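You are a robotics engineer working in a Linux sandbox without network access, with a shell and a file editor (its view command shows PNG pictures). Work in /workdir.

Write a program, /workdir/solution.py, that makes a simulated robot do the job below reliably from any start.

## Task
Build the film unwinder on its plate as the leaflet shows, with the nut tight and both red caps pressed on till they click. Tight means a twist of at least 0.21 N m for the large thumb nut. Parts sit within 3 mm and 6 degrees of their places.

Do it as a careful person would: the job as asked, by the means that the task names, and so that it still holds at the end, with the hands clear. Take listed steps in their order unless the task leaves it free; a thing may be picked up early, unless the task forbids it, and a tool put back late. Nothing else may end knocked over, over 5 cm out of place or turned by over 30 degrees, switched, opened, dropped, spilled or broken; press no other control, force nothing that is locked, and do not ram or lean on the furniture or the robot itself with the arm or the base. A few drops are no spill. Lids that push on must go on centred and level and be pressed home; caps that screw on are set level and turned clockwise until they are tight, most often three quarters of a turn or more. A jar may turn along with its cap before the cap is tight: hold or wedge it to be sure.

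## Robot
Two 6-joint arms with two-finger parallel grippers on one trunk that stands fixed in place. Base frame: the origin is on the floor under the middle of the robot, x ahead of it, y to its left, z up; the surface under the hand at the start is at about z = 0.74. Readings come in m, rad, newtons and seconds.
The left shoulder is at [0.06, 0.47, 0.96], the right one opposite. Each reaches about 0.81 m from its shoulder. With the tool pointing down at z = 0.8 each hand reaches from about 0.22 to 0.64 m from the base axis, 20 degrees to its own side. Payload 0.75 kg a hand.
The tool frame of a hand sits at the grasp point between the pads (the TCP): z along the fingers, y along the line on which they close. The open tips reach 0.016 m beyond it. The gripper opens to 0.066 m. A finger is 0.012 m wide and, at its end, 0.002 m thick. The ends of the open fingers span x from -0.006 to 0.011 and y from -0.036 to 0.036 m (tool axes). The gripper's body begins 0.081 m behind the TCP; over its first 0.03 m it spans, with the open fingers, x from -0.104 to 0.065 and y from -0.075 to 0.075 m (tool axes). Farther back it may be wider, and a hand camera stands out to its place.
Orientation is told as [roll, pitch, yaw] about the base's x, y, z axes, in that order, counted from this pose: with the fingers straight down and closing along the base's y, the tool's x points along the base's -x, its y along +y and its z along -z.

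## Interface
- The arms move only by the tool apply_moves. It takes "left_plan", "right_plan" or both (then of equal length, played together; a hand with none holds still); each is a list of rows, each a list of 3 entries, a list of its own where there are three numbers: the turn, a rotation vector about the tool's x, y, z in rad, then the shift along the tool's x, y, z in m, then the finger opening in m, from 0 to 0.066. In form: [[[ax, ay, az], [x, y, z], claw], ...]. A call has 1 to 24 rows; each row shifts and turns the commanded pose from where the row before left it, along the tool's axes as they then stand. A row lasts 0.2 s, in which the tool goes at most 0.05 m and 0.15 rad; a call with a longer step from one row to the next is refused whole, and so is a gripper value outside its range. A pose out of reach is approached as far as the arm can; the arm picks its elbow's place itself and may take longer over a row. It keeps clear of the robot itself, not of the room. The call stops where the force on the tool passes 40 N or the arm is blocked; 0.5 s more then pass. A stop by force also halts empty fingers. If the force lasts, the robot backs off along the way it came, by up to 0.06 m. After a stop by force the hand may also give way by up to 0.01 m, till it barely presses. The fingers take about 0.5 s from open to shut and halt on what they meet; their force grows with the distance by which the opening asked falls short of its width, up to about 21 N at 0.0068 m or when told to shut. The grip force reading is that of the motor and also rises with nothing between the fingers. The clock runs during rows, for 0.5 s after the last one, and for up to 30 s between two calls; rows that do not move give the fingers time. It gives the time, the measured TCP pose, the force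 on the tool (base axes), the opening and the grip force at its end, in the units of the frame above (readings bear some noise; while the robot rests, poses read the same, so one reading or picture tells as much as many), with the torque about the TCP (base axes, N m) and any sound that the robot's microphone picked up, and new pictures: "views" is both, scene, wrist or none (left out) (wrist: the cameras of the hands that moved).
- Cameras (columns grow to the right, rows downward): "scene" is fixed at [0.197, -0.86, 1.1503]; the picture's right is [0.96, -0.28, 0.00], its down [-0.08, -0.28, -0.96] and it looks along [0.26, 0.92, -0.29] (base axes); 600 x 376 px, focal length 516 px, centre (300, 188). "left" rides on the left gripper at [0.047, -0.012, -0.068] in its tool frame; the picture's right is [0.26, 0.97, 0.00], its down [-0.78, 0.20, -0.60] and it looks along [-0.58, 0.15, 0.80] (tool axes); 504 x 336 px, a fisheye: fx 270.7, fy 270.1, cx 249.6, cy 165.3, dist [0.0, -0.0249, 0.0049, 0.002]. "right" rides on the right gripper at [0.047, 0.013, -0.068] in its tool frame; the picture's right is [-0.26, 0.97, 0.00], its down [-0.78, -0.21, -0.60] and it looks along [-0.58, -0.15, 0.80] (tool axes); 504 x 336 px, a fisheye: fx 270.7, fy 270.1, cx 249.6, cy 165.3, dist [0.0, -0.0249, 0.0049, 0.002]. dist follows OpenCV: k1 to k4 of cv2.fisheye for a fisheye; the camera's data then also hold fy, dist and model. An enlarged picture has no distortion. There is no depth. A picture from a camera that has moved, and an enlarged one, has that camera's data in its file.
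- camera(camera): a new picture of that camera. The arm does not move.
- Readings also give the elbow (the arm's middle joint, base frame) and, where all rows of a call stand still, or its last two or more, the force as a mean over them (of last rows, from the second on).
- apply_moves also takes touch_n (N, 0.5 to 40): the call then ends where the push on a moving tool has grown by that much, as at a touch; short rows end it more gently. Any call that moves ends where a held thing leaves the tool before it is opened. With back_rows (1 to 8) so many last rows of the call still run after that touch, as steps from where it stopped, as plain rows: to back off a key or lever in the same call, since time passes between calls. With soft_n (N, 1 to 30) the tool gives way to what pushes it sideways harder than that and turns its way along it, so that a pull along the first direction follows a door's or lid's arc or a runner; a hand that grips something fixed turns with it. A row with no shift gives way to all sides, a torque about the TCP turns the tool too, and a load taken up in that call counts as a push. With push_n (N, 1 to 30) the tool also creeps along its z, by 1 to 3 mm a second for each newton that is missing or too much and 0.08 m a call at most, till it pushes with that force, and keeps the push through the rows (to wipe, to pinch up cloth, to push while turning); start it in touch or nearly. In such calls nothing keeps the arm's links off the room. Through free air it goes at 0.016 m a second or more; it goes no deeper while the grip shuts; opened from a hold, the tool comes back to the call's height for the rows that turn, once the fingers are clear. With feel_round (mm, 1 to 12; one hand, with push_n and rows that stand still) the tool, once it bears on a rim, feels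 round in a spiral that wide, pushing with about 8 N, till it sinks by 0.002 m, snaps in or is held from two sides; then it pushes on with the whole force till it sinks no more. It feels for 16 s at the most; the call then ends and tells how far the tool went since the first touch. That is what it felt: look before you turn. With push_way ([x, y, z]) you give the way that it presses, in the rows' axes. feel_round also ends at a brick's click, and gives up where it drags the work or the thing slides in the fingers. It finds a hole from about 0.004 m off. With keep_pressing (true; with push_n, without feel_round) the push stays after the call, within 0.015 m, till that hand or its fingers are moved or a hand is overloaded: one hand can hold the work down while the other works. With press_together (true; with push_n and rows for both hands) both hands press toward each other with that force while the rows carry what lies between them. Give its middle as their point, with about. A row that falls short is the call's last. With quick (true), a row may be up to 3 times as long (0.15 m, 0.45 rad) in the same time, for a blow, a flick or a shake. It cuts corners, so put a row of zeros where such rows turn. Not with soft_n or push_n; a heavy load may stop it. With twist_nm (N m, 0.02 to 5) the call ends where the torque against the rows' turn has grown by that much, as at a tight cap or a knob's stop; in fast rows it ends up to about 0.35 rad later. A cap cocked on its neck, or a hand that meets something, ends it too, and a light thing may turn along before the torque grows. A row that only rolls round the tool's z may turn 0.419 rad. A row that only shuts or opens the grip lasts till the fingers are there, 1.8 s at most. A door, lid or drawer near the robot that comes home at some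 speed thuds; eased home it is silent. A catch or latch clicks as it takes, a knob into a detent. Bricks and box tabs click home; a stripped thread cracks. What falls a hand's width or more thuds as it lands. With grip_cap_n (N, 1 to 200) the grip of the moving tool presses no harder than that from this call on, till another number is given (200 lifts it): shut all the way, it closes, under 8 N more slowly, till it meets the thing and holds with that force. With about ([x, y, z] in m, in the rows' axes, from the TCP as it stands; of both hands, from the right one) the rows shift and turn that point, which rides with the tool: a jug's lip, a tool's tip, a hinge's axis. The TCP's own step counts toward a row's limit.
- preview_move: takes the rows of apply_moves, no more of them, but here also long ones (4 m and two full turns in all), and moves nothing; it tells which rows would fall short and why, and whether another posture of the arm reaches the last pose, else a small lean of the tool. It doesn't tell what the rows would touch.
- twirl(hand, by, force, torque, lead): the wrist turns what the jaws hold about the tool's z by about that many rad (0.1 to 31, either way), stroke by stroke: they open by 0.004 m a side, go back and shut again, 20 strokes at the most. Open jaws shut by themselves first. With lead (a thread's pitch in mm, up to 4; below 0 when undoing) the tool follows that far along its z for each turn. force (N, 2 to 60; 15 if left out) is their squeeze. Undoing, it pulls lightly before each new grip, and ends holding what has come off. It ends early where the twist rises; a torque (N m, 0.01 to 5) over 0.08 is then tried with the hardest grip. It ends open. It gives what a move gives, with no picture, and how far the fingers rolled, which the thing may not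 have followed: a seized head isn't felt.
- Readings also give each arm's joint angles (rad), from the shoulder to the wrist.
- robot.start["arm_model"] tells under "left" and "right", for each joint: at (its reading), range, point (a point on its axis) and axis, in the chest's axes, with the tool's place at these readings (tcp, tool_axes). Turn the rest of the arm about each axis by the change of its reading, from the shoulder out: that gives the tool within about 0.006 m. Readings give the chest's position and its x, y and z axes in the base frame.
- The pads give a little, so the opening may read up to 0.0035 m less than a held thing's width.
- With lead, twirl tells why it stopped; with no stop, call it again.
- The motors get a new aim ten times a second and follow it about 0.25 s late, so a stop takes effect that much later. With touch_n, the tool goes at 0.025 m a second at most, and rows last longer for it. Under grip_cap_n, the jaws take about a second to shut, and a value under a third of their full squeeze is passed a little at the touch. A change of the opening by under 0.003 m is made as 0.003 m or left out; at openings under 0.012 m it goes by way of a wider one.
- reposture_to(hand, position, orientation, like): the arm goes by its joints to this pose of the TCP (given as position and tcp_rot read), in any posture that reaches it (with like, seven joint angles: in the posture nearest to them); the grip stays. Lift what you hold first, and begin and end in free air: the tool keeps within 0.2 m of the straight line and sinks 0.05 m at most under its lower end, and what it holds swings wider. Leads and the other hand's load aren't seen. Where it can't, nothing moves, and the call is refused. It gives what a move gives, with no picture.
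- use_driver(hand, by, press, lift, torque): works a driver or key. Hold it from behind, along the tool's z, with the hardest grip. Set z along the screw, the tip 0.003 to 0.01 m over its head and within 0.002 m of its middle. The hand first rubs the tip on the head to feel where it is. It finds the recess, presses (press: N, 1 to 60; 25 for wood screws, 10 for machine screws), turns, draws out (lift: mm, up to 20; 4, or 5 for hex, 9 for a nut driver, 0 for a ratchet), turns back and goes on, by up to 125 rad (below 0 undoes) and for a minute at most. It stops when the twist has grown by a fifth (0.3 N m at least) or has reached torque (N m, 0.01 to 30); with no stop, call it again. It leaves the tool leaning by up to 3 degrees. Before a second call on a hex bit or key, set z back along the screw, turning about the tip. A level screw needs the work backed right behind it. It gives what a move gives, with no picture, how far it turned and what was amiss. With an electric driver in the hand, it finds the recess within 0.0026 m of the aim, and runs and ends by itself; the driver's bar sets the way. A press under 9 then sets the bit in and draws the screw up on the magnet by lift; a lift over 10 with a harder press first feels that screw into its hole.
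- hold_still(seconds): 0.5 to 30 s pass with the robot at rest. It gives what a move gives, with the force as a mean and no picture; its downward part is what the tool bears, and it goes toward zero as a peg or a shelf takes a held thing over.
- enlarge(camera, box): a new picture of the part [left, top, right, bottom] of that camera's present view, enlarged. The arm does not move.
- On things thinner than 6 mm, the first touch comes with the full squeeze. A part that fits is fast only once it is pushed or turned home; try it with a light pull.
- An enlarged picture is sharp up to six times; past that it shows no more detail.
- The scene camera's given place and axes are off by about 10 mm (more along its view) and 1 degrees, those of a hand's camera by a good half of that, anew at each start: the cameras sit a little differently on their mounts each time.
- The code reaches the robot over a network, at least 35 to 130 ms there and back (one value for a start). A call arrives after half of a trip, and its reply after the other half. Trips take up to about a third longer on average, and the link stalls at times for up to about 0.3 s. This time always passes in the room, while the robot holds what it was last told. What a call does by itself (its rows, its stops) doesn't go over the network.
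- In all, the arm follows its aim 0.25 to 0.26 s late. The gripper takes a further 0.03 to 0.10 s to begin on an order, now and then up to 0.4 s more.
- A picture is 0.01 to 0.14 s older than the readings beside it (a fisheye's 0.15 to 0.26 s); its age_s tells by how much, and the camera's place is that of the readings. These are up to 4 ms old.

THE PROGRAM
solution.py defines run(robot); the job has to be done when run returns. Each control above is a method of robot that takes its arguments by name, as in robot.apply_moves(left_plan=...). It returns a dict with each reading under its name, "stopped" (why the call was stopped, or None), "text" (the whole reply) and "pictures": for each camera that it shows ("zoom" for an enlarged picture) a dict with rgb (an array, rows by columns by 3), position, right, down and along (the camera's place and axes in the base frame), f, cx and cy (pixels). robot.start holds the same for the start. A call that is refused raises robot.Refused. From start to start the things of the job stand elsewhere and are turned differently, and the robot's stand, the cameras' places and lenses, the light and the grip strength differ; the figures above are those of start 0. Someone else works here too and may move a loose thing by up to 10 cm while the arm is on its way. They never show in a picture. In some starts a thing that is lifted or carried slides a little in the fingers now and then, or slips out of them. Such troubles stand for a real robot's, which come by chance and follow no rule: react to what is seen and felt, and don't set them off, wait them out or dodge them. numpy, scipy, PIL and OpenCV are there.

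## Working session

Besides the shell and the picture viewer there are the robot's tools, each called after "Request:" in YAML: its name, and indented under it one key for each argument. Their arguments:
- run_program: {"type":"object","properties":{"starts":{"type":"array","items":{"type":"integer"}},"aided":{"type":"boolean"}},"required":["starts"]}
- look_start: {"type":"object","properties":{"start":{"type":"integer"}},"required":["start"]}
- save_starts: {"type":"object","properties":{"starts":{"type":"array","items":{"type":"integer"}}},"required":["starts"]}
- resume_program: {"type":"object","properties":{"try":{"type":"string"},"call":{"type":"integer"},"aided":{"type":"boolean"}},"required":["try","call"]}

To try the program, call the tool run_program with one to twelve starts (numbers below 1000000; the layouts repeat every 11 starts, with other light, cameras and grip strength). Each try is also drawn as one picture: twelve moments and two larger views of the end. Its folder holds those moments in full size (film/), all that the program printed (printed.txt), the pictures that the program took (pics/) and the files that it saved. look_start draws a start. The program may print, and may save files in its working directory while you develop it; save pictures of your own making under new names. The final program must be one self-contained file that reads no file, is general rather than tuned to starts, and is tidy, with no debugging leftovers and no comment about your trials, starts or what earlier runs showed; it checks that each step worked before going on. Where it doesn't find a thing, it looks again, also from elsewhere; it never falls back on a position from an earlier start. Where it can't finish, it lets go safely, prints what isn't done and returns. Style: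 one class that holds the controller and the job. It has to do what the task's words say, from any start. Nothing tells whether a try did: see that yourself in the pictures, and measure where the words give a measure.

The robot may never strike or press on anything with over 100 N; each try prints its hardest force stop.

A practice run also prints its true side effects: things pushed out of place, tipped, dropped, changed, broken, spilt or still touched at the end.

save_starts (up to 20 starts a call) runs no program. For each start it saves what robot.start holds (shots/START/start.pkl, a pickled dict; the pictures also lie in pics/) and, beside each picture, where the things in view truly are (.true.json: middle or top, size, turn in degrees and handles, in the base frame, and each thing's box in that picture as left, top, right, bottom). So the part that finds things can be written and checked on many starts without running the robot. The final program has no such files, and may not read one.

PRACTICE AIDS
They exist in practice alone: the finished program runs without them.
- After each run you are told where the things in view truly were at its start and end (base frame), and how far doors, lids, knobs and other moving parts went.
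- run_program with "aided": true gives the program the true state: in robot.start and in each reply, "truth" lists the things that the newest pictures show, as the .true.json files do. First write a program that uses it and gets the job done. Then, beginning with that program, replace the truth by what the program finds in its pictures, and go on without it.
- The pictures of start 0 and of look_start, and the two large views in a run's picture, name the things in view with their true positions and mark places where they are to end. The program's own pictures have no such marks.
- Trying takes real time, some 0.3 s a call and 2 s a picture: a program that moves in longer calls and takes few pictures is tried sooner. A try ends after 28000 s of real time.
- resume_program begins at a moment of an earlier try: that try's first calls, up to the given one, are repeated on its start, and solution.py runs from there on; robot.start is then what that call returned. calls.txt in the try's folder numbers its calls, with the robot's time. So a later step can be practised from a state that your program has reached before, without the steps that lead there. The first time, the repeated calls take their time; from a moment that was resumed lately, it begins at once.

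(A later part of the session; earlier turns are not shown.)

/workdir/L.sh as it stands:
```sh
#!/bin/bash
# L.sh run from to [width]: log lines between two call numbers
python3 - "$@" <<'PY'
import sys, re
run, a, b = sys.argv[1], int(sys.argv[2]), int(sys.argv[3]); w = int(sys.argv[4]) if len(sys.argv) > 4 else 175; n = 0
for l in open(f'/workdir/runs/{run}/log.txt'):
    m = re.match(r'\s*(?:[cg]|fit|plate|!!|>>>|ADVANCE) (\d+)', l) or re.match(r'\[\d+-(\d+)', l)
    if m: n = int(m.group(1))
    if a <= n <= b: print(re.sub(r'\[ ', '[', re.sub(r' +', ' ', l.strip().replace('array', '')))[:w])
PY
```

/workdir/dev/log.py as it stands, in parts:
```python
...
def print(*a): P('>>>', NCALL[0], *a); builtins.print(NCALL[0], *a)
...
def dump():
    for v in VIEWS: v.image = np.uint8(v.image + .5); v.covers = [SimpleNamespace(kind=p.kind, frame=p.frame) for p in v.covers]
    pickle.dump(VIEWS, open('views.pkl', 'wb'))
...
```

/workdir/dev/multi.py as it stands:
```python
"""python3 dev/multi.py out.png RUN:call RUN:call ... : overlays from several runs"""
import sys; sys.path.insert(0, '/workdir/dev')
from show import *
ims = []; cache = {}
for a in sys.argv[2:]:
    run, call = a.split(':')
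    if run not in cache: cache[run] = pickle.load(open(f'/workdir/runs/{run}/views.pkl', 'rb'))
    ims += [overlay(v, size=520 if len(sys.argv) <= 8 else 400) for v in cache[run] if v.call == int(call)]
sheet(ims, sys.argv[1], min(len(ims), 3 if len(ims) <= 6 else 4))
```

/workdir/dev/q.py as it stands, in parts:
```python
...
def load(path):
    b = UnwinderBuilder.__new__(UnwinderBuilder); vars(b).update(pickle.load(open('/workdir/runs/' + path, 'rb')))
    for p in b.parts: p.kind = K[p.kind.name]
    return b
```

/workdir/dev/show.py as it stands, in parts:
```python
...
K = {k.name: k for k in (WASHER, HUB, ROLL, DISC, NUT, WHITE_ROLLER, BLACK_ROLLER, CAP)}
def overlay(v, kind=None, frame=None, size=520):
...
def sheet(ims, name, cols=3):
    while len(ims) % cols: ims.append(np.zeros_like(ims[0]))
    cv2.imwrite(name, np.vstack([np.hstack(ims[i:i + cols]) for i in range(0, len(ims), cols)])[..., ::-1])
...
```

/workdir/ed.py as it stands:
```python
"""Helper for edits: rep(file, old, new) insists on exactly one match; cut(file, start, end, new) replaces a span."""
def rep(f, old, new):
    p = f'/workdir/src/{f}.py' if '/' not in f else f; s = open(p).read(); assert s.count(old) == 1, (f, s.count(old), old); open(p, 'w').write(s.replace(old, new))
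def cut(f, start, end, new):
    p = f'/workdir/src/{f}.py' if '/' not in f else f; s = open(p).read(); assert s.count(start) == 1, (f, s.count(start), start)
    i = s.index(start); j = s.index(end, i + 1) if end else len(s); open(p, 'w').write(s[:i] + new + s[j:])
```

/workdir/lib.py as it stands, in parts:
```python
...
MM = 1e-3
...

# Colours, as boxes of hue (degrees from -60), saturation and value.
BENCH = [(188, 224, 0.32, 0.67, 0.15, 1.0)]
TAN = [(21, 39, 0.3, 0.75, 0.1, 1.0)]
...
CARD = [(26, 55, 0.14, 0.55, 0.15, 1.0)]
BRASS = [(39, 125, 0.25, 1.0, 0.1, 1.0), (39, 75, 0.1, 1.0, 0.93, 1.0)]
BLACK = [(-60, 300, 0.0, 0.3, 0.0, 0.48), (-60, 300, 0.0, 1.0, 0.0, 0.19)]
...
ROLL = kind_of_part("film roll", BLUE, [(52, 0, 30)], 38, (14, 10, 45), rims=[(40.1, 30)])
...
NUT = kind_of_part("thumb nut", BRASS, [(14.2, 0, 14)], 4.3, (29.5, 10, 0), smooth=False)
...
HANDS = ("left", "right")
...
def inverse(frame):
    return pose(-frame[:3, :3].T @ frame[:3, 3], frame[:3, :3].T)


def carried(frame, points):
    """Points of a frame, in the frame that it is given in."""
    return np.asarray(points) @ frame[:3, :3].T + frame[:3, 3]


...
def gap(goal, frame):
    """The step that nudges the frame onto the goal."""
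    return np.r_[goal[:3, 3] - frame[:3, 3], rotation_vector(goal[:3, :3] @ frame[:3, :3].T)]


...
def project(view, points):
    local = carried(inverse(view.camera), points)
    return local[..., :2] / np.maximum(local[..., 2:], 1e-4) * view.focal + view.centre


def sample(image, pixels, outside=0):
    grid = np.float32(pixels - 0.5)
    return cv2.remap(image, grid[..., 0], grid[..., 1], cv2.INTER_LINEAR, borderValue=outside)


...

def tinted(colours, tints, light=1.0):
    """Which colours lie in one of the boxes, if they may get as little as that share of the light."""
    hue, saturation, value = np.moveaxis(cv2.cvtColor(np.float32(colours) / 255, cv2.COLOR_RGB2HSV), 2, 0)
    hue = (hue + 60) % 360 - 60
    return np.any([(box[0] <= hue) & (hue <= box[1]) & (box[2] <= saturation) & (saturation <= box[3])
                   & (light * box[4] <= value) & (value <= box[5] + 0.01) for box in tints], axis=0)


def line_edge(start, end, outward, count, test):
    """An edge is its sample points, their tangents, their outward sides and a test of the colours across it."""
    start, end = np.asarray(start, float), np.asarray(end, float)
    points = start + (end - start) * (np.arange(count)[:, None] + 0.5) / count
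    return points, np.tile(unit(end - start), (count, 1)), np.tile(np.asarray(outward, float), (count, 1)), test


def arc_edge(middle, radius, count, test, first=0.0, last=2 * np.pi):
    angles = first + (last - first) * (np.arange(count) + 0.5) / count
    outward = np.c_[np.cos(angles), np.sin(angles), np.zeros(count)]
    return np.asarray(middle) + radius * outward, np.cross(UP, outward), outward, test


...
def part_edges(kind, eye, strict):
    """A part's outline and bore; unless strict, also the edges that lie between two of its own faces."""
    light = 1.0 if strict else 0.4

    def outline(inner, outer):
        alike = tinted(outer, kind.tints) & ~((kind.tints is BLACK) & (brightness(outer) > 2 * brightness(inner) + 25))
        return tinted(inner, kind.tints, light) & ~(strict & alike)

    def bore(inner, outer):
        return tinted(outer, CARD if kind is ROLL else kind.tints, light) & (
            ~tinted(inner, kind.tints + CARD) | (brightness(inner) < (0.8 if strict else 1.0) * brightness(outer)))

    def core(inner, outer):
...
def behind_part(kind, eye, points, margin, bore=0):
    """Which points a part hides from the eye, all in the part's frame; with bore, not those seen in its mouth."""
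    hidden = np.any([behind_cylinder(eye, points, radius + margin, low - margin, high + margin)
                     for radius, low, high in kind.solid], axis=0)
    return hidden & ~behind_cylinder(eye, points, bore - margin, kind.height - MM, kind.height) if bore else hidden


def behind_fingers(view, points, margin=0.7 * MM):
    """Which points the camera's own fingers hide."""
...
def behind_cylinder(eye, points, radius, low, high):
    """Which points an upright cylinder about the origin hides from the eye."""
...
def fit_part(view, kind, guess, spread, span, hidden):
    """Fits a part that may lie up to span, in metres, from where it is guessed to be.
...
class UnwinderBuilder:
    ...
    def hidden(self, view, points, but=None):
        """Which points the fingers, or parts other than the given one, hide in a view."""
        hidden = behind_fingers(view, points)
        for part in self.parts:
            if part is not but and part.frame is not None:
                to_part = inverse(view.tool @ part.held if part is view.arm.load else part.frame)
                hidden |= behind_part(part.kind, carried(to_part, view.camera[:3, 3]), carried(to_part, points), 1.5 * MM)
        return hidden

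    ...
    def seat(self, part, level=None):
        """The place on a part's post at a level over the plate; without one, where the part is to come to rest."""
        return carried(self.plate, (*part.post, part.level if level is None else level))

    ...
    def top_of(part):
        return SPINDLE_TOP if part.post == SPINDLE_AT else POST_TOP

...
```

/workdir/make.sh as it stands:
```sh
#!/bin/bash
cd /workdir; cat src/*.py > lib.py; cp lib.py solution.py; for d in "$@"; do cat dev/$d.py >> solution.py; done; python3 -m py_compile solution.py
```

```bash
cd /workdir && ./L.sh 024_start32 183 300 170 | grep -v "^c " | grep -v "^fit" | cut -c1-165; grep -E "^ *fit (2[0-9][0-9]|30[0-9]) " runs/024_start32/log.txt | tr -s ' ' | cut -c1-130 | awk '{if ($2!=l) print; l=$2}'
```

```text
!! 183 apply_moves {'stopped in row 4 (right hand)': 'the held thing left the tool; the commanded pose is now the measured one'} stopped in row 4 (right hand): the h
>>> 183 Mishap: the right arm stopped: stopped in row 4 (right hand): the held thing left the tool; the commanded pose is now the measured one
[183-184 t=188] let_go
g 185 r to [351.6 34. 890. ] miss [0.3 0.5 -1.9 -7.3 3.3 -0.1] lead [-0.8 -24.6 -17.7 5.9 14.4 -2.6] q3 1.06 F [1.1 2.5 -3.5] edges [-35.1 5.4]
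[183-186 t=190] recover
ADVANCE 186 film roll
g 187 r to [535.3 -126.6 950. ] miss [-0.1 -1.7 5.6 1.3 2.4 -0.2] lead [-5.1 -36.2 -22.5 -0. 21.4 -4.8] q3 0.58 F [7. 4.6 -1.1] edges [-35.1 5.4]
[189-191 t=195] inspect False ('film roll', None)
g 192 r to [340. -130. 1040.] miss [-0.2 -1.3 3.6 4.8 -4.9 -1.7] lead [-0.7 -44.2 3.3 3.3 7. 1.5] q3 1.27 F [7.8 9.7 2.9] edges [-35.1 5.4]
g 195 r to [480. -130. 1040.] miss [1.2 1.2 4.8 8.4 -15.6 -0.6] lead [-3.8 1.4 -22.1 -4.8 1. -3.3] q3 0.62 F [-12.7 -10.9 -6.2] edges [-35.1 5.4]
g 198 l to [340. 170. 1040.] miss [2.7 1.8 -2.4 4.7 15.8 -0.3] lead [-3.6 16.7 -22.2 3. 16.4 0.5] q3 1.43 F [-7.1 7.4 -4.1] edges [-34.7 4.8]
g 201 l to [480. 170. 1040.] miss [0.7 -2.6 -1. 8.4 -3.8 -3. ] lead [-1.6 16.7 -22.5 -10.4 12.6 -3.5] q3 0.89 F [-14.4 10.4 -7.4] edges [-34.7 4.8]
[203-203 t=206] take_stock [('brake washer', [536, -75, 749]), ('roll hub', [536, -75, 756]), ('film roll', [318, 48, 740]), ('clamp disc', [416, -118, 740]), ('thum
[186-203 t=206] search
ADVANCE 203 film roll
[203-203 t=206] plan ('film roll', {'hand': 'right', 'lean': 0.23, 'side': -1, 'cost': 0.46, 'taking': 1.05, 'leaving': 0.45, 'stop': None})
g 204 l to [270. 350. 1000.] miss [0.4 -1.1 -6.3 20.1 35.7 2.7] lead [2. 0.6 -5.8 -5.9 19.3 2.9] q3 2.15 F [5.8 -4.6 1.7] edges [-34.7 4.8]
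g 205 r to [356.6 24.9 870. ] miss [3. 4. 12.7 18.1 -13.7 1.9] lead [2.1 -5.9 -15.4 -1.2 -6. -3.4] q3 1.14 F [-7.4 -11.2 0.6] edges [-35.1 1.5]
g 206 r to [356.6 24.9 817. ] miss [1.3 0.3 5.5 14. 0.2 -5.2] lead [-2. -11.3 8.5 3.4 -11.8 -5.8] q3 1.17 F [1.1 2.5 3.1] edges [-35.1 -3. ]
[206-206 t=216] settle True [1.4 0.5 -2.4 14. 0.2 -5.2]
[206-208 t=217] measure
[208-210 t=218] settle True [0.5 1.2 -0.4 3.9 -4.2 0.6]
[210-217 t=224] lower True [-0.8 -0.9 1.3 -3.7 4.3 0.1]
[217-218 t=225] settle True [-0.1 -0. 2.3 -0.9 1.3 -0.1]
[218-219 t=226] grip width 12.6 force 21.8
g 220 r to [356.6 25.3 866.8] miss [1.5 1.4 11.5 9.5 -11. 4.2] lead [0.1 -50.9 -21.8 -0.9 10.3 -1.7] q3 1.13 F [-0.4 -0.5 -7.1] edges [-40.6 -8.1]
g 221 r to [355.2 23.9 861.1] miss [0.5 1.5 4.7 8.6 -3.3 -0. ] lead [0.1 -46.5 -10.2 0.8 7. -2.1] q3 1.13 F [5.2 7.6 -4.1] edges [-40.6 -8.1]
g 222 r to [554.4 -116.3 866.8] miss [1.9 1.8 4. 11.9 -8.9 -7.3] lead [-4.8 -11.5 -11.1 -0.3 0.6 4.7] q3 0.87 F [-14.5 -10.5 -1.4] edges [-40.6 -9.3]
[222-223 t=232] settle True [-0.5 -0.2 -1.7 -1. -3.2 -2.7]
plate 225 right share 0.85 n 139 moved [0.1 -0.2 -0.4 -3.1 -5.2 1.2]
[225-227 t=234] gauge True
[227-229 t=236] settle True [-0.1 0. -6.5 -5.8 12.6 19.2]
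[229-243 t=248] lower True [1.6 1.3 5.5 8. -7.3 -1. ]
[243-247 t=251] lower False [0.5 0.6 -24.7 1.9 -5.9 -6.8]
[247-248 t=254] peck True [-1.1 -0.1 -24.4 -17.8 17.3 -2. ]
[248-248 t=254] lower True [-4. -2.2 22.6 -17.8 17.3 -2. ]
[248-254 t=260] lower False [-0.4 2.4 -10.8 -5. 7.5 -1.4]
[254-256 t=264] peck False [1.1 1.3 -21.3 -12.1 8.9 -1.9]
[256-258 t=268] peck False [0.9 1.6 -20.4 -15.7 9.6 -0.3]
[258-260 t=273] peck False [0.5 1.3 -22.8 -15.8 9.7 2. ]
[260-262 t=277] peck False [2. 0.5 -21.3 -8.2 14.9 -4.2]
[262-264 t=282] peck False [0.7 1.7 -20.3 -18.4 10.7 -0.7]
[264-266 t=286] peck False [2. 1.1 -20.8 -7.5 10.7 -6.9]
[229-266 t=286] work_down False ('film roll', ([-11.9, 25.5, 20.8]))
g 267 r to [544.2 -124.5 859.7] miss [4.1 2.8 9.3 13.4 -20.3 3.3] lead [-1.2 -41.8 -34.7 1.7 10.9 -2. ] q3 0.59 F [17.2 12.7 -2.8] edges [-41.1 -3.2]
g 268 r to [556.2 -115. 865.4] miss [2.5 2.2 7.7 4.8 -12.2 -3.1] lead [4.9 -35.5 -42.4 -1.6 24.2 7.6] q3 0.60 F [20.2 13.2 -1. ] edges [-39.1 -3.2]
[268-271 t=290] settle True [-1.1 -0.6 -2.4 1. 9.5 6.1]
plate 273 right share 0.85 n 126 moved [-0. -0.2 -0.5 -0.8 -1.3 1.3]
[273-275 t=293] gauge True
[275-277 t=294] settle True [-0.2 -1. 2.1 -2.3 4.9 6.9]
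[277-289 t=304] lower True [1.2 0.7 3.4 6.2 -2.6 -3.6]
 fit 208 film roll share 0.80 n 126 moved [ 0.6 0.6 -0.2 0.4 7.3 0. ] tilt [ 7.3 -0.4]
 fit 227 film roll share 0.62 n 89 moved [ 0.3 -0.3 -3.2 15.6 -40.6 -0. ] tilt [-35.5 -17.9]
 fit 275 film roll share 0.86 n 83 moved [ 3.5 1.8 -1.6 92.8 -168.4 0.7] tilt [-173.2 -90.1]
 fit 308 film roll share 0.35 n 34 moved [ 2.5 2.9 -0. 127.1 8.5 0.8] tilt [ 13.1 -126.7]
```

```bash
cd /workdir && cat > dev/wb.py <<'E'
import sys, glob; sys.path.insert(0,'/workdir/dev')
from show import *
np.set_printoptions(linewidth=200, suppress=True, precision=2)
def hsv(c): return cv2.cvtColor(np.float32(c).reshape(1,1,3)/255,cv2.COLOR_RGB2HSV)[0,0]
for r in sorted(glob.glob('/workdir/runs/02[34]_*')):
    V=pickle.load(open(r+'/views.pkl','rb'))
    out=[]
    for hand in HANDS:
        B=[]
        for v in [v for v in V if v.arm.hand==hand][:2]:
            im=v.image[::4,::4]; m=tinted(im,BENCH); B.append(np.median(im[m],axis=0))
        B=np.mean(B,axis=0)
        nuts=[]
        for v in V:
            if v.arm.hand==hand and getattr(v,'fit',('',))[0]=='thumb nut' and not v.task['held'] and v.best>10:
                ring=carried(v.fit[2],arc_edge((0,0,NUT.height),9*MM,24,None)[0]); nuts.append(np.median(sample(v.image,project(v,ring)[None])[0],axis=0))
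        s=f'{hand[0]} bench r/g {B[0]/B[1]:.3f} b/g {B[2]/B[1]:.3f} g {B[1]:.0f}'
        if nuts:
            n=nuts[0]; g=np.array([0.60,1,1.27])*B[1]/B
            s+=f' nut {hsv(n)} -> {hsv(n*g)}'
        out.append(s)
    print(r[-2:],' | '.join(out))
E
python3 dev/wb.py; python3 dev/multi.py v/a.png 024_start28:195 024_start32:227 024_start32:275 024_start32:452 024_start32:308 024_start32:208
```

```text
Traceback (most recent call last):
  File "/workdir/dev/wb.py", line 15, in <module>
    if v.arm.hand==hand and getattr(v,'fit',('',))[0]=='thumb nut' and not v.task['held'] and v.best>10:
                                                                           ^^^^^^
AttributeError: 'types.SimpleNamespace' object has no attribute 'task'
```

View /workdir/v/a.png

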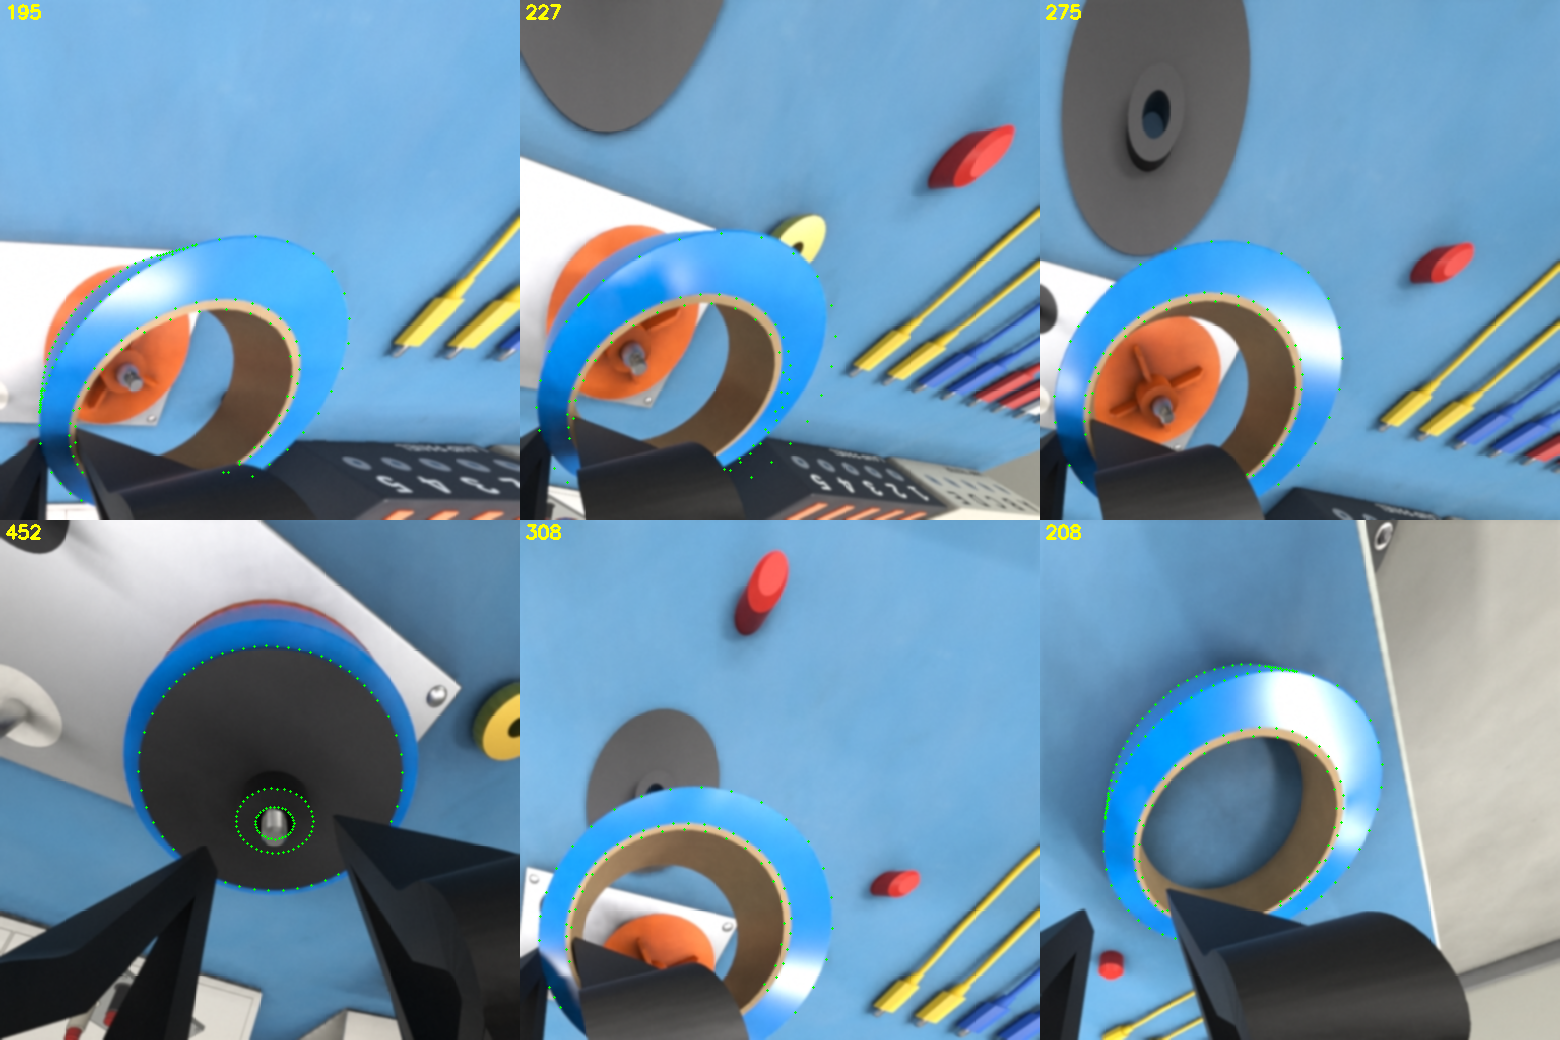

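```bash
cd /workdir && sed -i "s/and not v.task\['held'\] and v.best>10/and v.best>10 and v.fit[2][2,3]<.76/" dev/wb.py && python3 dev/wb.py; nproc; free -g | head -2; du -sh runs; df -h . | tail -1
```

```text
22 l bench r/g 0.667 b/g 1.204 g 112 | r bench r/g 0.682 b/g 1.224 g 107 nut [40.49  0.72  0.55] -> [48.37  0.68  0.48]
23 l bench r/g 0.624 b/g 1.291 g 141 nut [44.56  0.65  0.73] -> [47.51  0.64  0.7 ] | r bench r/g 0.667 b/g 1.265 g 140
24 l bench r/g 0.706 b/g 1.201 g 154 | r bench r/g 0.673 b/g 1.223 g 150 nut [43.04  0.71  0.66] -> [50.7   0.66  0.59]
25 l bench r/g 0.636 b/g 1.262 g 147 | r bench r/g 0.628 b/g 1.269 g 150
26 l bench r/g 0.658 b/g 1.229 g 133 | r bench r/g 0.702 b/g 1.205 g 168 nut [40.33  0.72  0.82] -> [50.4   0.65  0.7 ]
27 l bench r/g 0.651 b/g 1.323 g 118 | r bench r/g 0.632 b/g 1.318 g 130 nut [44.03  0.65  0.75] -> [48.03  0.64  0.71]
28 l bench r/g 0.622 b/g 1.391 g 147 | r bench r/g 0.670 b/g 1.263 g 170 nut [42.06  0.68  0.81] -> [49.57  0.64  0.72]
29 l bench r/g 0.626 b/g 1.309 g 131 nut [44.18  0.65  0.67] -> [47.43  0.64  0.64] | r bench r/g 0.617 b/g 1.278 g 124
30 l bench r/g 0.653 b/g 1.263 g 130 | r bench r/g 0.696 b/g 1.194 g 125 nut [38.78  0.74  0.6 ] -> [47.27  0.68  0.52]
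31 l bench r/g 0.649 b/g 1.244 g 158 nut [46.8   0.61  1.  ] -> [53.29  0.57  0.92] | r bench r/g 0.652 b/g 1.220 g 148
32 l bench r/g 0.715 b/g 1.212 g 156 | r bench r/g 0.663 b/g 1.239 g 168 nut [42.76  0.69  0.72] -> [49.43  0.65  0.66]
33 l bench r/g 0.627 b/g 1.332 g 120 | r bench r/g 0.606 b/g 1.327 g 134 nut [47.04  0.64  0.61] -> [48.07  0.65  0.61]
34 l bench r/g 0.708 b/g 1.221 g 136 nut [42.86  0.67  1.  ] -> [55.38  0.6   0.85] | r bench r/g 0.654 b/g 1.277 g 166
35 l bench r/g 0.624 b/g 1.298 g 131 | r bench r/g 0.639 b/g 1.279 g 152 nut [43.74  0.67  0.59] -> [48.18  0.66  0.55]
36 l bench r/g 0.687 b/g 1.205 g 130 | r bench r/g 0.649 b/g 1.261 g 138 nut [43.71  0.69  0.62] -> [48.95  0.67  0.58]
37 l bench r/g 0.602 b/g 1.363 g 113 | r bench r/g 0.605 b/g 1.323 g 132 nut [44.91  0.67  0.49] -> [45.71  0.68  0.48]
38 l bench r/g 0.654 b/g 1.250 g 120 | r bench r/g 0.656 b/g 1.226 g 135 nut [43.15  0.71  0.65] -> [48.85  0.67  0.6 ]
2
               total        used        free      shared  buff/cache   available
Mem:               3           0           2           0           1           3
2.1G	runs
/dev/vda        252G  3.5G   78G   5% /
```

```bash
cd /workdir && cat > dev/mkreg.py <<'E'
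"""Collects fit tasks of runs into reg/RUN.pkl (compact)."""
import sys, glob, os; sys.path.insert(0,'/workdir/dev')
from show import *
os.makedirs('/workdir/reg', exist_ok=True)
for r in sorted(glob.glob('/workdir/runs/' + sys.argv[1])):
    V = pickle.load(open(r + '/views.pkl', 'rb')); out = []; last = {}
    bench = {}
    for hand in HANDS:
        bench[hand] = np.mean([np.median(v.image[::4, ::4][tinted(v.image[::4, ::4], BENCH)], axis=0) for v in [v for v in V if v.arm.hand == hand][:2]], axis=0)
    for v in V:
        if not hasattr(v, 'task'): continue
        key = (v.task['kind'], v.task['held'], v.task['span']); last[key] = last.get(key, 0) + 1
        if last[key] > 3: continue
        out.append(SimpleNamespace(image=v.image, camera=v.camera, tool=v.tool, focal=v.focal, centre=v.centre, opening=v.opening, task=v.task, call=v.call, fit=getattr(v, 'fit', None), bench=bench[v.arm.hand], run=os.path.basename(r), covers=[]))
    pickle.dump(out, open(f'/workdir/reg/{os.path.basename(r)}.pkl', 'wb')); print(r, len(out))
E
python3 dev/mkreg.py '024_*' | wc -l; du -sh reg
cat > dev/reg.py <<'E'
"""python3 dev/reg.py [wb] : refits all stored tasks, lists the weak ones"""
import sys, glob, time; sys.path.insert(0,'/workdir/dev')
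from show import *
from multiprocessing import Pool
np.set_printoptions(linewidth=200, suppress=True, precision=1)
REF = np.array([.655, 1, 1.26]) * 140
def prep(v):
    v.image = np.float32(v.image)
    if 'wb' in sys.argv: v.image = np.float32(np.minimum(v.image * REF / v.bench, 255))
    if 'wc' in sys.argv: v.image = np.float32(np.minimum(v.image * REF / 140 * v.bench[1] / v.bench, 255))
    return v
def refit(v):
    t = v.task; kind = K[t['kind']]
    def hidden(points):
        h = behind_fingers(v, points)
        for n, f in t['others']:
            to = inverse(f); h |= behind_part(K[n], carried(to, v.camera[:3, 3]), carried(to, points), 1.5 * MM)
        return h
    fits = []
    for g, reach in [(g, reach) for g in t['guesses'][:(9 if t['held'] else 3)] for reach in (t['span'], 0)]:
        fits.append(fit_part(v, kind, g, t['spread'], reach, hidden))
        if fits[-1].share > .83: break
    return max(fits, key=lambda e: e.share * min(e.count, 60))
def one(f):
    cv2.setNumThreads(1); out = []
    for v in pickle.load(open(f, 'rb')):
        fit = refit(prep(v)); t = v.task
        out.append((v.run, v.call, t['kind'], 'held' if t['held'] else 'post' if t['span'] < .006 else 'bench', fit.share, fit.count, gap(fit.frame, t['guesses'][0]) * 1e3, gap(fit.frame, v.fit[2]) * 1e3))
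    return out
if __name__ == '__main__':
    t0 = time.time(); R = sum(Pool(2).map(one, sorted(glob.glob('/workdir/reg/*.pkl'))), [])
    for k in K:
        print(k.ljust(13), ' | '.join(m + ' ' + ' '.join('%2d' % round(100 * s) for s in np.percentile([r[4] for r in R if r[2] == k and r[3] == m] or [0], (0, 10, 30, 50))) for m in ('bench', 'held', 'post')))
    for r in R:
        if r[4] < .68 or r[5] < 40 or np.linalg.norm(r[7][:3]) > 1: print(r[0], r[1], r[2], r[3], '%.2f %d' % r[4:6], r[6][:5], 'vs old', r[7][:5])
    print('%.0f s' % (time.time() - t0))
E
python3 dev/reg.py | head -8; python3 dev/reg.py wb
```

```text
11
215M	reg
brake washer  bench  0 94 96 98 | held 90 92 95 97 | post 73 78 82 82
roll hub      bench  0 90 95 97 | held 94 95 97 97 | post 65 66 70 74
film roll     bench 79 80 81 84 | held 56 61 68 69 | post  0 65 73 78
clamp disc    bench 83 86 88 91 | held 75 78 79 84 | post 62 64 67 70
thumb nut     bench 14 34 100 100 | held 22 26 97 98 | post  0  0 97 99
white roller  bench 99 99 99 99 | held 89 91 95 96 | post 81 83 85 86
black roller  bench 98 98 98 99 | held 89 91 93 93 | post 77 78 83 86
red cap       bench 92 92 92 94 | held 64 84 88 91 | post 86 88 92 93
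brake washer  bench  0 97 98 98 | held 92 93 95 97 | post 73 79 82 82
roll hub      bench  0 95 96 97 | held 94 95 97 98 | post 66 67 72 75
film roll     bench 78 79 82 84 | held 56 62 69 73 | post  0 68 73 78
clamp disc    bench 83 87 90 91 | held 80 80 82 84 | post 60 64 68 71
thumb nut     bench 11 66 100 100 | held 37 90 97 97 | post  0  0 97 99
white roller  bench 99 99 99 99 | held 91 94 96 96 | post 81 84 85 85
black roller  bench 98 98 98 99 | held 89 91 92 93 | post 79 79 84 86
red cap       bench 90 92 94 95 | held 64 83 88 90 | post 86 87 89 91
024_start28 110 roll hub bench 0.00 0 [0. 0. 0. 0. 0.] vs old [0. 0. 0. 0. 0.]
024_start28 173 roll hub post 0.66 80 [ 0.9  0.5 -0.4  0.2  0. ] vs old [-0.   0.   0.  -0.4 -0.3]
024_start28 195 film roll held 0.56 83 [ 0.6  0.2  0.2  5.8 -0.1] vs old [-0.1 -0.1  0.  -1.2  2.5]
024_start28 235 film roll held 0.62 93 [0.2 0.2 0.3 4.  1.8] vs old [ 0.   0.  -0.   0.  -1.5]
024_start28 266 film roll post 0.67 90 [ 1.5  0.7 -0.9  2.1  2.4] vs old [ 0.1  0.   0.  -0.1 -3.5]
024_start29 279 thumb nut held 0.37 26 [ 0.4 -0.3 -1.2 -2.2 -5.7] vs old [ 0.4 -0.6 -0.2 -5.3  0.1]
024_start30 272 thumb nut bench 0.19 14 [-4.5 -4.  -2.2 -2.4  1.1] vs old [ 2.9  2.5 -3.   2.6  0.3]
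024_start30 292 thumb nut bench 0.19 14 [-6.   1.9 -1.3  1.4  4.5] vs old [ 1.3  1.1 -1.1  3.9  2.9]
024_start31 55 brake washer bench 0.00 0 [0. 0. 0. 0. 0.] vs old [0. 0. 0. 0. 0.]
024_start31 200 film roll held 0.63 77 [-0.6  0.1 -1.8 40.1 -8.6] vs old [ 0.1  0.  -0.1 -1.3 -1.9]
024_start32 191 film roll post 0.00 0 [0. 0. 0. 0. 0.] vs old [  0.   0. -49.   0.   0.]
024_start32 452 clamp disc post 0.60 58 [ 0.5  0.6 -0.6  0.2 -0.4] vs old [ 0.   0.  -0.   0.4 -0.1]
024_start33 155 roll hub post 0.67 81 [ 0.6  0.7 -0.3  1.8 -1.7] vs old [-0.   0.  -0.  -0.4 -1.1]
024_start33 282 thumb nut post 0.00 0 [0. 0. 0. 0. 0.] vs old [0. 0. 0. 0. 0.]
024_start34 252 clamp disc post 0.66 66 [ 0.6 -0.2 -0.6 -0.3  0.2] vs old [ 0.   0.  -0.  -0.   0.1]
024_start34 277 thumb nut held 0.99 71 [-0.6 -0.   0.  -0.7  1.8] vs old [ -0.6  -0.8  10.5 -33.8  17.7]
024_start34 282 thumb nut held 0.99 71 [-0.5  0.4  0.   1.6  1.2] vs old [ 1.3 -3.1  5.1  3.9 46.5]
024_start34 302 thumb nut post 0.00 0 [0. 0. 0. 0. 0.] vs old [0. 0. 0. 0. 0.]
024_start34 320 thumb nut bench 0.11 8 [-5.8 -8.4 -1.1 -0.1 -0.1] vs old [ 0.2  0.4 -3.   0.5  0.3]
024_start34 326 thumb nut post 0.00 0 [0. 0. 0. 0. 0.] vs old [0. 0. 0. 0. 0.]
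024_start34 350 thumb nut post 0.00 0 [0. 0. 0. 0. 0.] vs old [0. 0. 0. 0. 0.]
024_start36 266 clamp disc post 0.64 61 [ 0.7  0.3 -0.3  1.3  1. ] vs old [ 0.  -0.   0.   0.   0.2]
024_start36 631 red cap held 0.64 59 [-1.7  0.4 -0.1 50.3 86.2] vs old [-0.   0.1  0.   0.2  0.2]
13 s
```

```bash
cd /workdir && cat > dev/regshow.py <<'E'
import sys; sys.path.insert(0,'/workdir/dev')
from reg import *
ims=[]
def hsv(c): return cv2.cvtColor(np.float32(c).reshape(1,-1,3)/255,cv2.COLOR_RGB2HSV)[0]
for a in [a for a in sys.argv[1:] if ':' in a]:
    run, call = a.split(':'); f = glob.glob(f'/workdir/reg/*start{run}.pkl')[-1]
    for v in pickle.load(open(f,'rb')):
        if v.call == int(call):
            fit = refit(prep(v)); k = K[v.task['kind']]; ims.append(overlay(v, k, fit.frame, 400))
            ring = carried(fit.frame, arc_edge((0,0,k.height), (k.bore + k.solid[-1][0]) / 2, 12, None)[0])
            print(a, '%.2f' % fit.share, np.percentile(hsv(sample(v.image, project(v, ring)[None])), (10,50,90), axis=0).T * [[1],[100],[100]])
sheet(ims, '/workdir/v/a.png', 4)
E
python3 dev/regshow.py wb 29:279 30:272 34:320 36:631 28:173 31:200 28:235 28:266 | tr -d '\n' | sed 's/]]/]]\n/g'
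```

```text
29:279 0.37 [[38.4 38.8 40.2] [56.3 58.3 59.2] [64.6 67.2 71.4]]
30:272 0.19 [[ 45.8  46.3 206.5] [ 49.9  71.6  84.6] [ 58.5  63.8  71.3]]
34:320 0.11 [[ 46.8 126.6 205.5] [ 47.9  61.2  85.7] [ 62.9  71.2  88.8]]
36:631 0.64 [[ 1.7  2.1  3.5] [29.6 35.4 56.3] [53.3 64.6 70.7]]
28:173 0.66 [[ 18.1  19.5 208.3] [  7.2  79.8  83.5] [ 36.5  38.1  40.6]]
31:200 0.63 [[208.8 210.9 214.6] [ 38.3  79.7  85.5] [  7.5  62.   92.2]]
28:235 0.62 [[203.5 207.8 216.2] [ 26.2  71.5  89. ] [ 14.1  63.1  79.5]]
28:266 0.67 [[202.4 205.3 228.9] [ 19.2  71.5  84.9] [ 16.8  82.2  82.4]]
```

View /workdir/v/a.png

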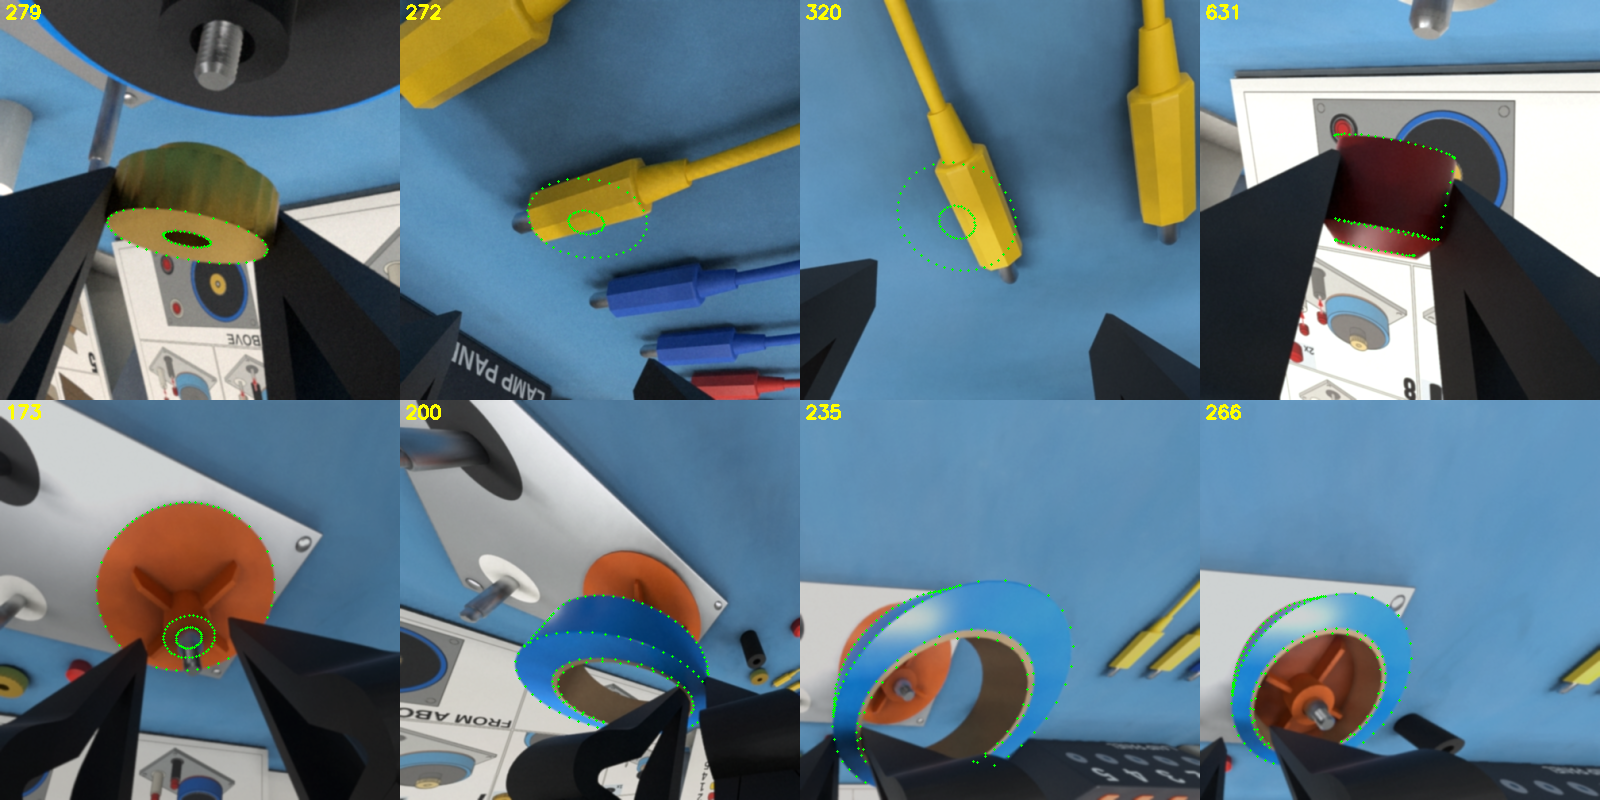

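```bash
cd /workdir && cp -r src bak/src_024 && python3 - <<'E'
from ed import *
rep('a_head', 'BRASS = [(39, 125, 0.25, 1.0, 0.1, 1.0), (39, 75, 0.1, 1.0, 0.93, 1.0)]', 'BRASS = [(35, 125, 0.25, 1.0, 0.1, 1.0), (35, 75, 0.1, 1.0, 0.93, 1.0)]')
rep('a_head', '# Colours, as boxes of hue (degrees from -60), saturation and value.\n', '# Colours, as boxes of hue (degrees from -60), saturation and value, in pictures balanced on the bench\'s colour.\nBENCH_COLOUR = np.array([0.655, 1.0, 1.26])\n')
cut('c_edges', 'def tinted(', 'def line_edge', '''def tinted(colours, tints, loosely=False):
    """Which colours lie in one of the boxes; taken loosely, they may also be in shade or pale with glare."""
    hue, saturation, value = np.moveaxis(cv2.cvtColor(np.float32(colours) / 255, cv2.COLOR_RGB2HSV), 2, 0)
    hue = (hue + 60) % 360 - 60
    boxes = [np.multiply(box, (1, 1, 0.15, 1, 0.4, 1)) + (-5, 5, 0, 0, 0, 0) for box in tints] if loosely else tints
    return np.any([(box[0] <= hue) & (hue <= box[1]) & (box[2] <= saturation) & (saturation <= box[3])
                   & (box[4] <= value) & (value <= box[5] + 0.01) for box in boxes], axis=0)


''')
rep('c_edges', '    light = 1.0 if strict else 0.4\n\n', '')
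rep('c_edges', 'tinted(inner, kind.tints, light)', 'tinted(inner, kind.tints, not strict)')
rep('c_edges', 'CARD if kind is ROLL else kind.tints, light)', 'CARD if kind is ROLL else kind.tints, not strict)')
rep('g_job', '''        """Which points the fingers, or parts other than the given one, hide in a view."""
        hidden = behind_fingers(view, points)
''', '''        """Which points are hidden in a view by the fingers, by parts other than the given one, or by its post."""
        hidden = behind_fingers(view, points)
        if but is not None:
            foot = self.seat(but, 0)
            hidden |= behind_cylinder(view.camera[:3, 3] - foot, points - foot, 4.5 * MM, 0, self.top_of(but))
''')
rep('/workdir/dev/reg.py', "        h = behind_fingers(v, points)\n", "        h = behind_fingers(v, points)\n        foot = np.r_[t['seat'][:2], .7485]; h |= behind_cylinder(v.camera[:3, 3] - foot, points - foot, 4.5 * MM, 0, .054 if 'roller' in kind.name or 'cap' in kind.name else .065)\n")
rep('/workdir/dev/reg.py', "r[4] < .68 or", "r[4] < .72 or")
E
./make.sh log; python3 dev/reg.py wc | head -8;  python3 dev/reg.py wb; python3 dev/regshow.py wb 32:227 32:275 32:452 36:631 | tr -d '\n' | sed 's/]]/]]\n/g'
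```

```text
brake washer  bench  0 98 98 98 | held 92 94 95 97 | post 83 88 92 93
roll hub      bench  0 94 96 97 | held 95 97 97 98 | post 75 78 83 84
film roll     bench 85 89 90 92 | held 72 81 85 86 | post  0 84 85 88
clamp disc    bench 83 87 89 91 | held 78 78 84 84 | post 67 69 74 77
thumb nut     bench 11 66 100 100 | held 96 97 97 99 | post  0  0 97 99
white roller  bench 99 99 99 99 | held 91 94 95 96 | post 84 86 87 88
black roller  bench 98 98 98 99 | held 89 91 93 94 | post 90 91 92 92
red cap       bench 92 92 93 96 | held 63 92 94 94 | post 86 88 91 93
brake washer  bench  0 98 98 98 | held 92 94 95 97 | post 82 90 92 93
roll hub      bench  0 95 96 97 | held 95 97 97 98 | post 75 78 83 83
film roll     bench 85 89 90 92 | held 73 82 85 87 | post  0 84 86 88
clamp disc    bench 83 87 90 91 | held 80 80 82 84 | post 65 69 75 78
thumb nut     bench 11 66 100 100 | held 96 97 97 99 | post  0  0 97 99
white roller  bench 99 99 99 99 | held 91 94 96 96 | post 83 84 86 87
black roller  bench 98 98 98 99 | held 89 91 92 93 | post 90 91 92 92
red cap       bench 90 92 94 96 | held 60 92 93 94 | post 86 87 89 91
024_start28 110 roll hub bench 0.00 0 [0. 0. 0. 0. 0.] vs old [0. 0. 0. 0. 0.]
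024_start30 272 thumb nut bench 0.19 14 [-4.5 -4.  -2.2 -2.4  1.1] vs old [ 2.9  2.5 -3.   2.6  0.3]
024_start30 292 thumb nut bench 0.19 14 [-6.   1.9 -1.3  1.4  4.5] vs old [ 1.3  1.1 -1.1  3.9  2.9]
024_start31 55 brake washer bench 0.00 0 [0. 0. 0. 0. 0.] vs old [0. 0. 0. 0. 0.]
024_start32 191 film roll post 0.00 0 [0. 0. 0. 0. 0.] vs old [  0.   0. -49.   0.   0.]
024_start32 227 film roll held 0.84 120 [  0.2  -0.4  -3.1  12.3 -38.8] vs old [ -4.   -2.7  -5.9 -97.9 145.5]
024_start32 452 clamp disc post 0.65 58 [ 0.5  0.6 -0.6  0.1 -0.3] vs old [ 0.   0.  -0.   0.3 -0.1]
024_start33 282 thumb nut post 0.00 0 [0. 0. 0. 0. 0.] vs old [0. 0. 0. 0. 0.]
024_start34 277 thumb nut held 0.99 71 [-0.6 -0.   0.  -0.7  1.8] vs old [ -0.6  -0.8  10.5 -33.8  17.6]
024_start34 282 thumb nut held 0.99 71 [-0.5  0.4  0.   1.7  1.3] vs old [ 1.3 -3.1  5.1  4.  46.6]
024_start34 302 thumb nut post 0.00 0 [0. 0. 0. 0. 0.] vs old [0. 0. 0. 0. 0.]
024_start34 320 thumb nut bench 0.11 8 [-6.  -8.4 -0.9  0.7  0.1] vs old [ 0.1  0.4 -2.8  1.3  0.4]
024_start34 326 thumb nut post 0.00 0 [0. 0. 0. 0. 0.] vs old [0. 0. 0. 0. 0.]
024_start34 350 thumb nut post 0.00 0 [0. 0. 0. 0. 0.] vs old [0. 0. 0. 0. 0.]
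024_start36 266 clamp disc post 0.69 60 [ 0.7  0.3 -0.4  1.3  0.9] vs old [ 0.  -0.   0.   0.   0.1]
024_start36 631 red cap held 0.60 55 [-1.3  0.4 -0.1 52.1 83.2] vs old [ 0.4  0.1 -0.   2.1 -2.8]
8 s
32:227 0.84 [[205.7 207.7 218.8] [ 10.3  79.1  99.5] [ 13.7  79.5  85. ]]
32:275 0.94 [[ 51.5 207.2 208.6] [  1.5  76.   91.3] [ 21.8  80.   84.6]]
32:452 0.65 [[215.8 222.4 273.8] [  1.7   2.7   4.3] [ 11.6  12.8  15.1]]
36:631 0.60 [[ 1.6  2.2  3.2] [29.7 36.5 57.6] [52.8 65.3 70.2]]
```

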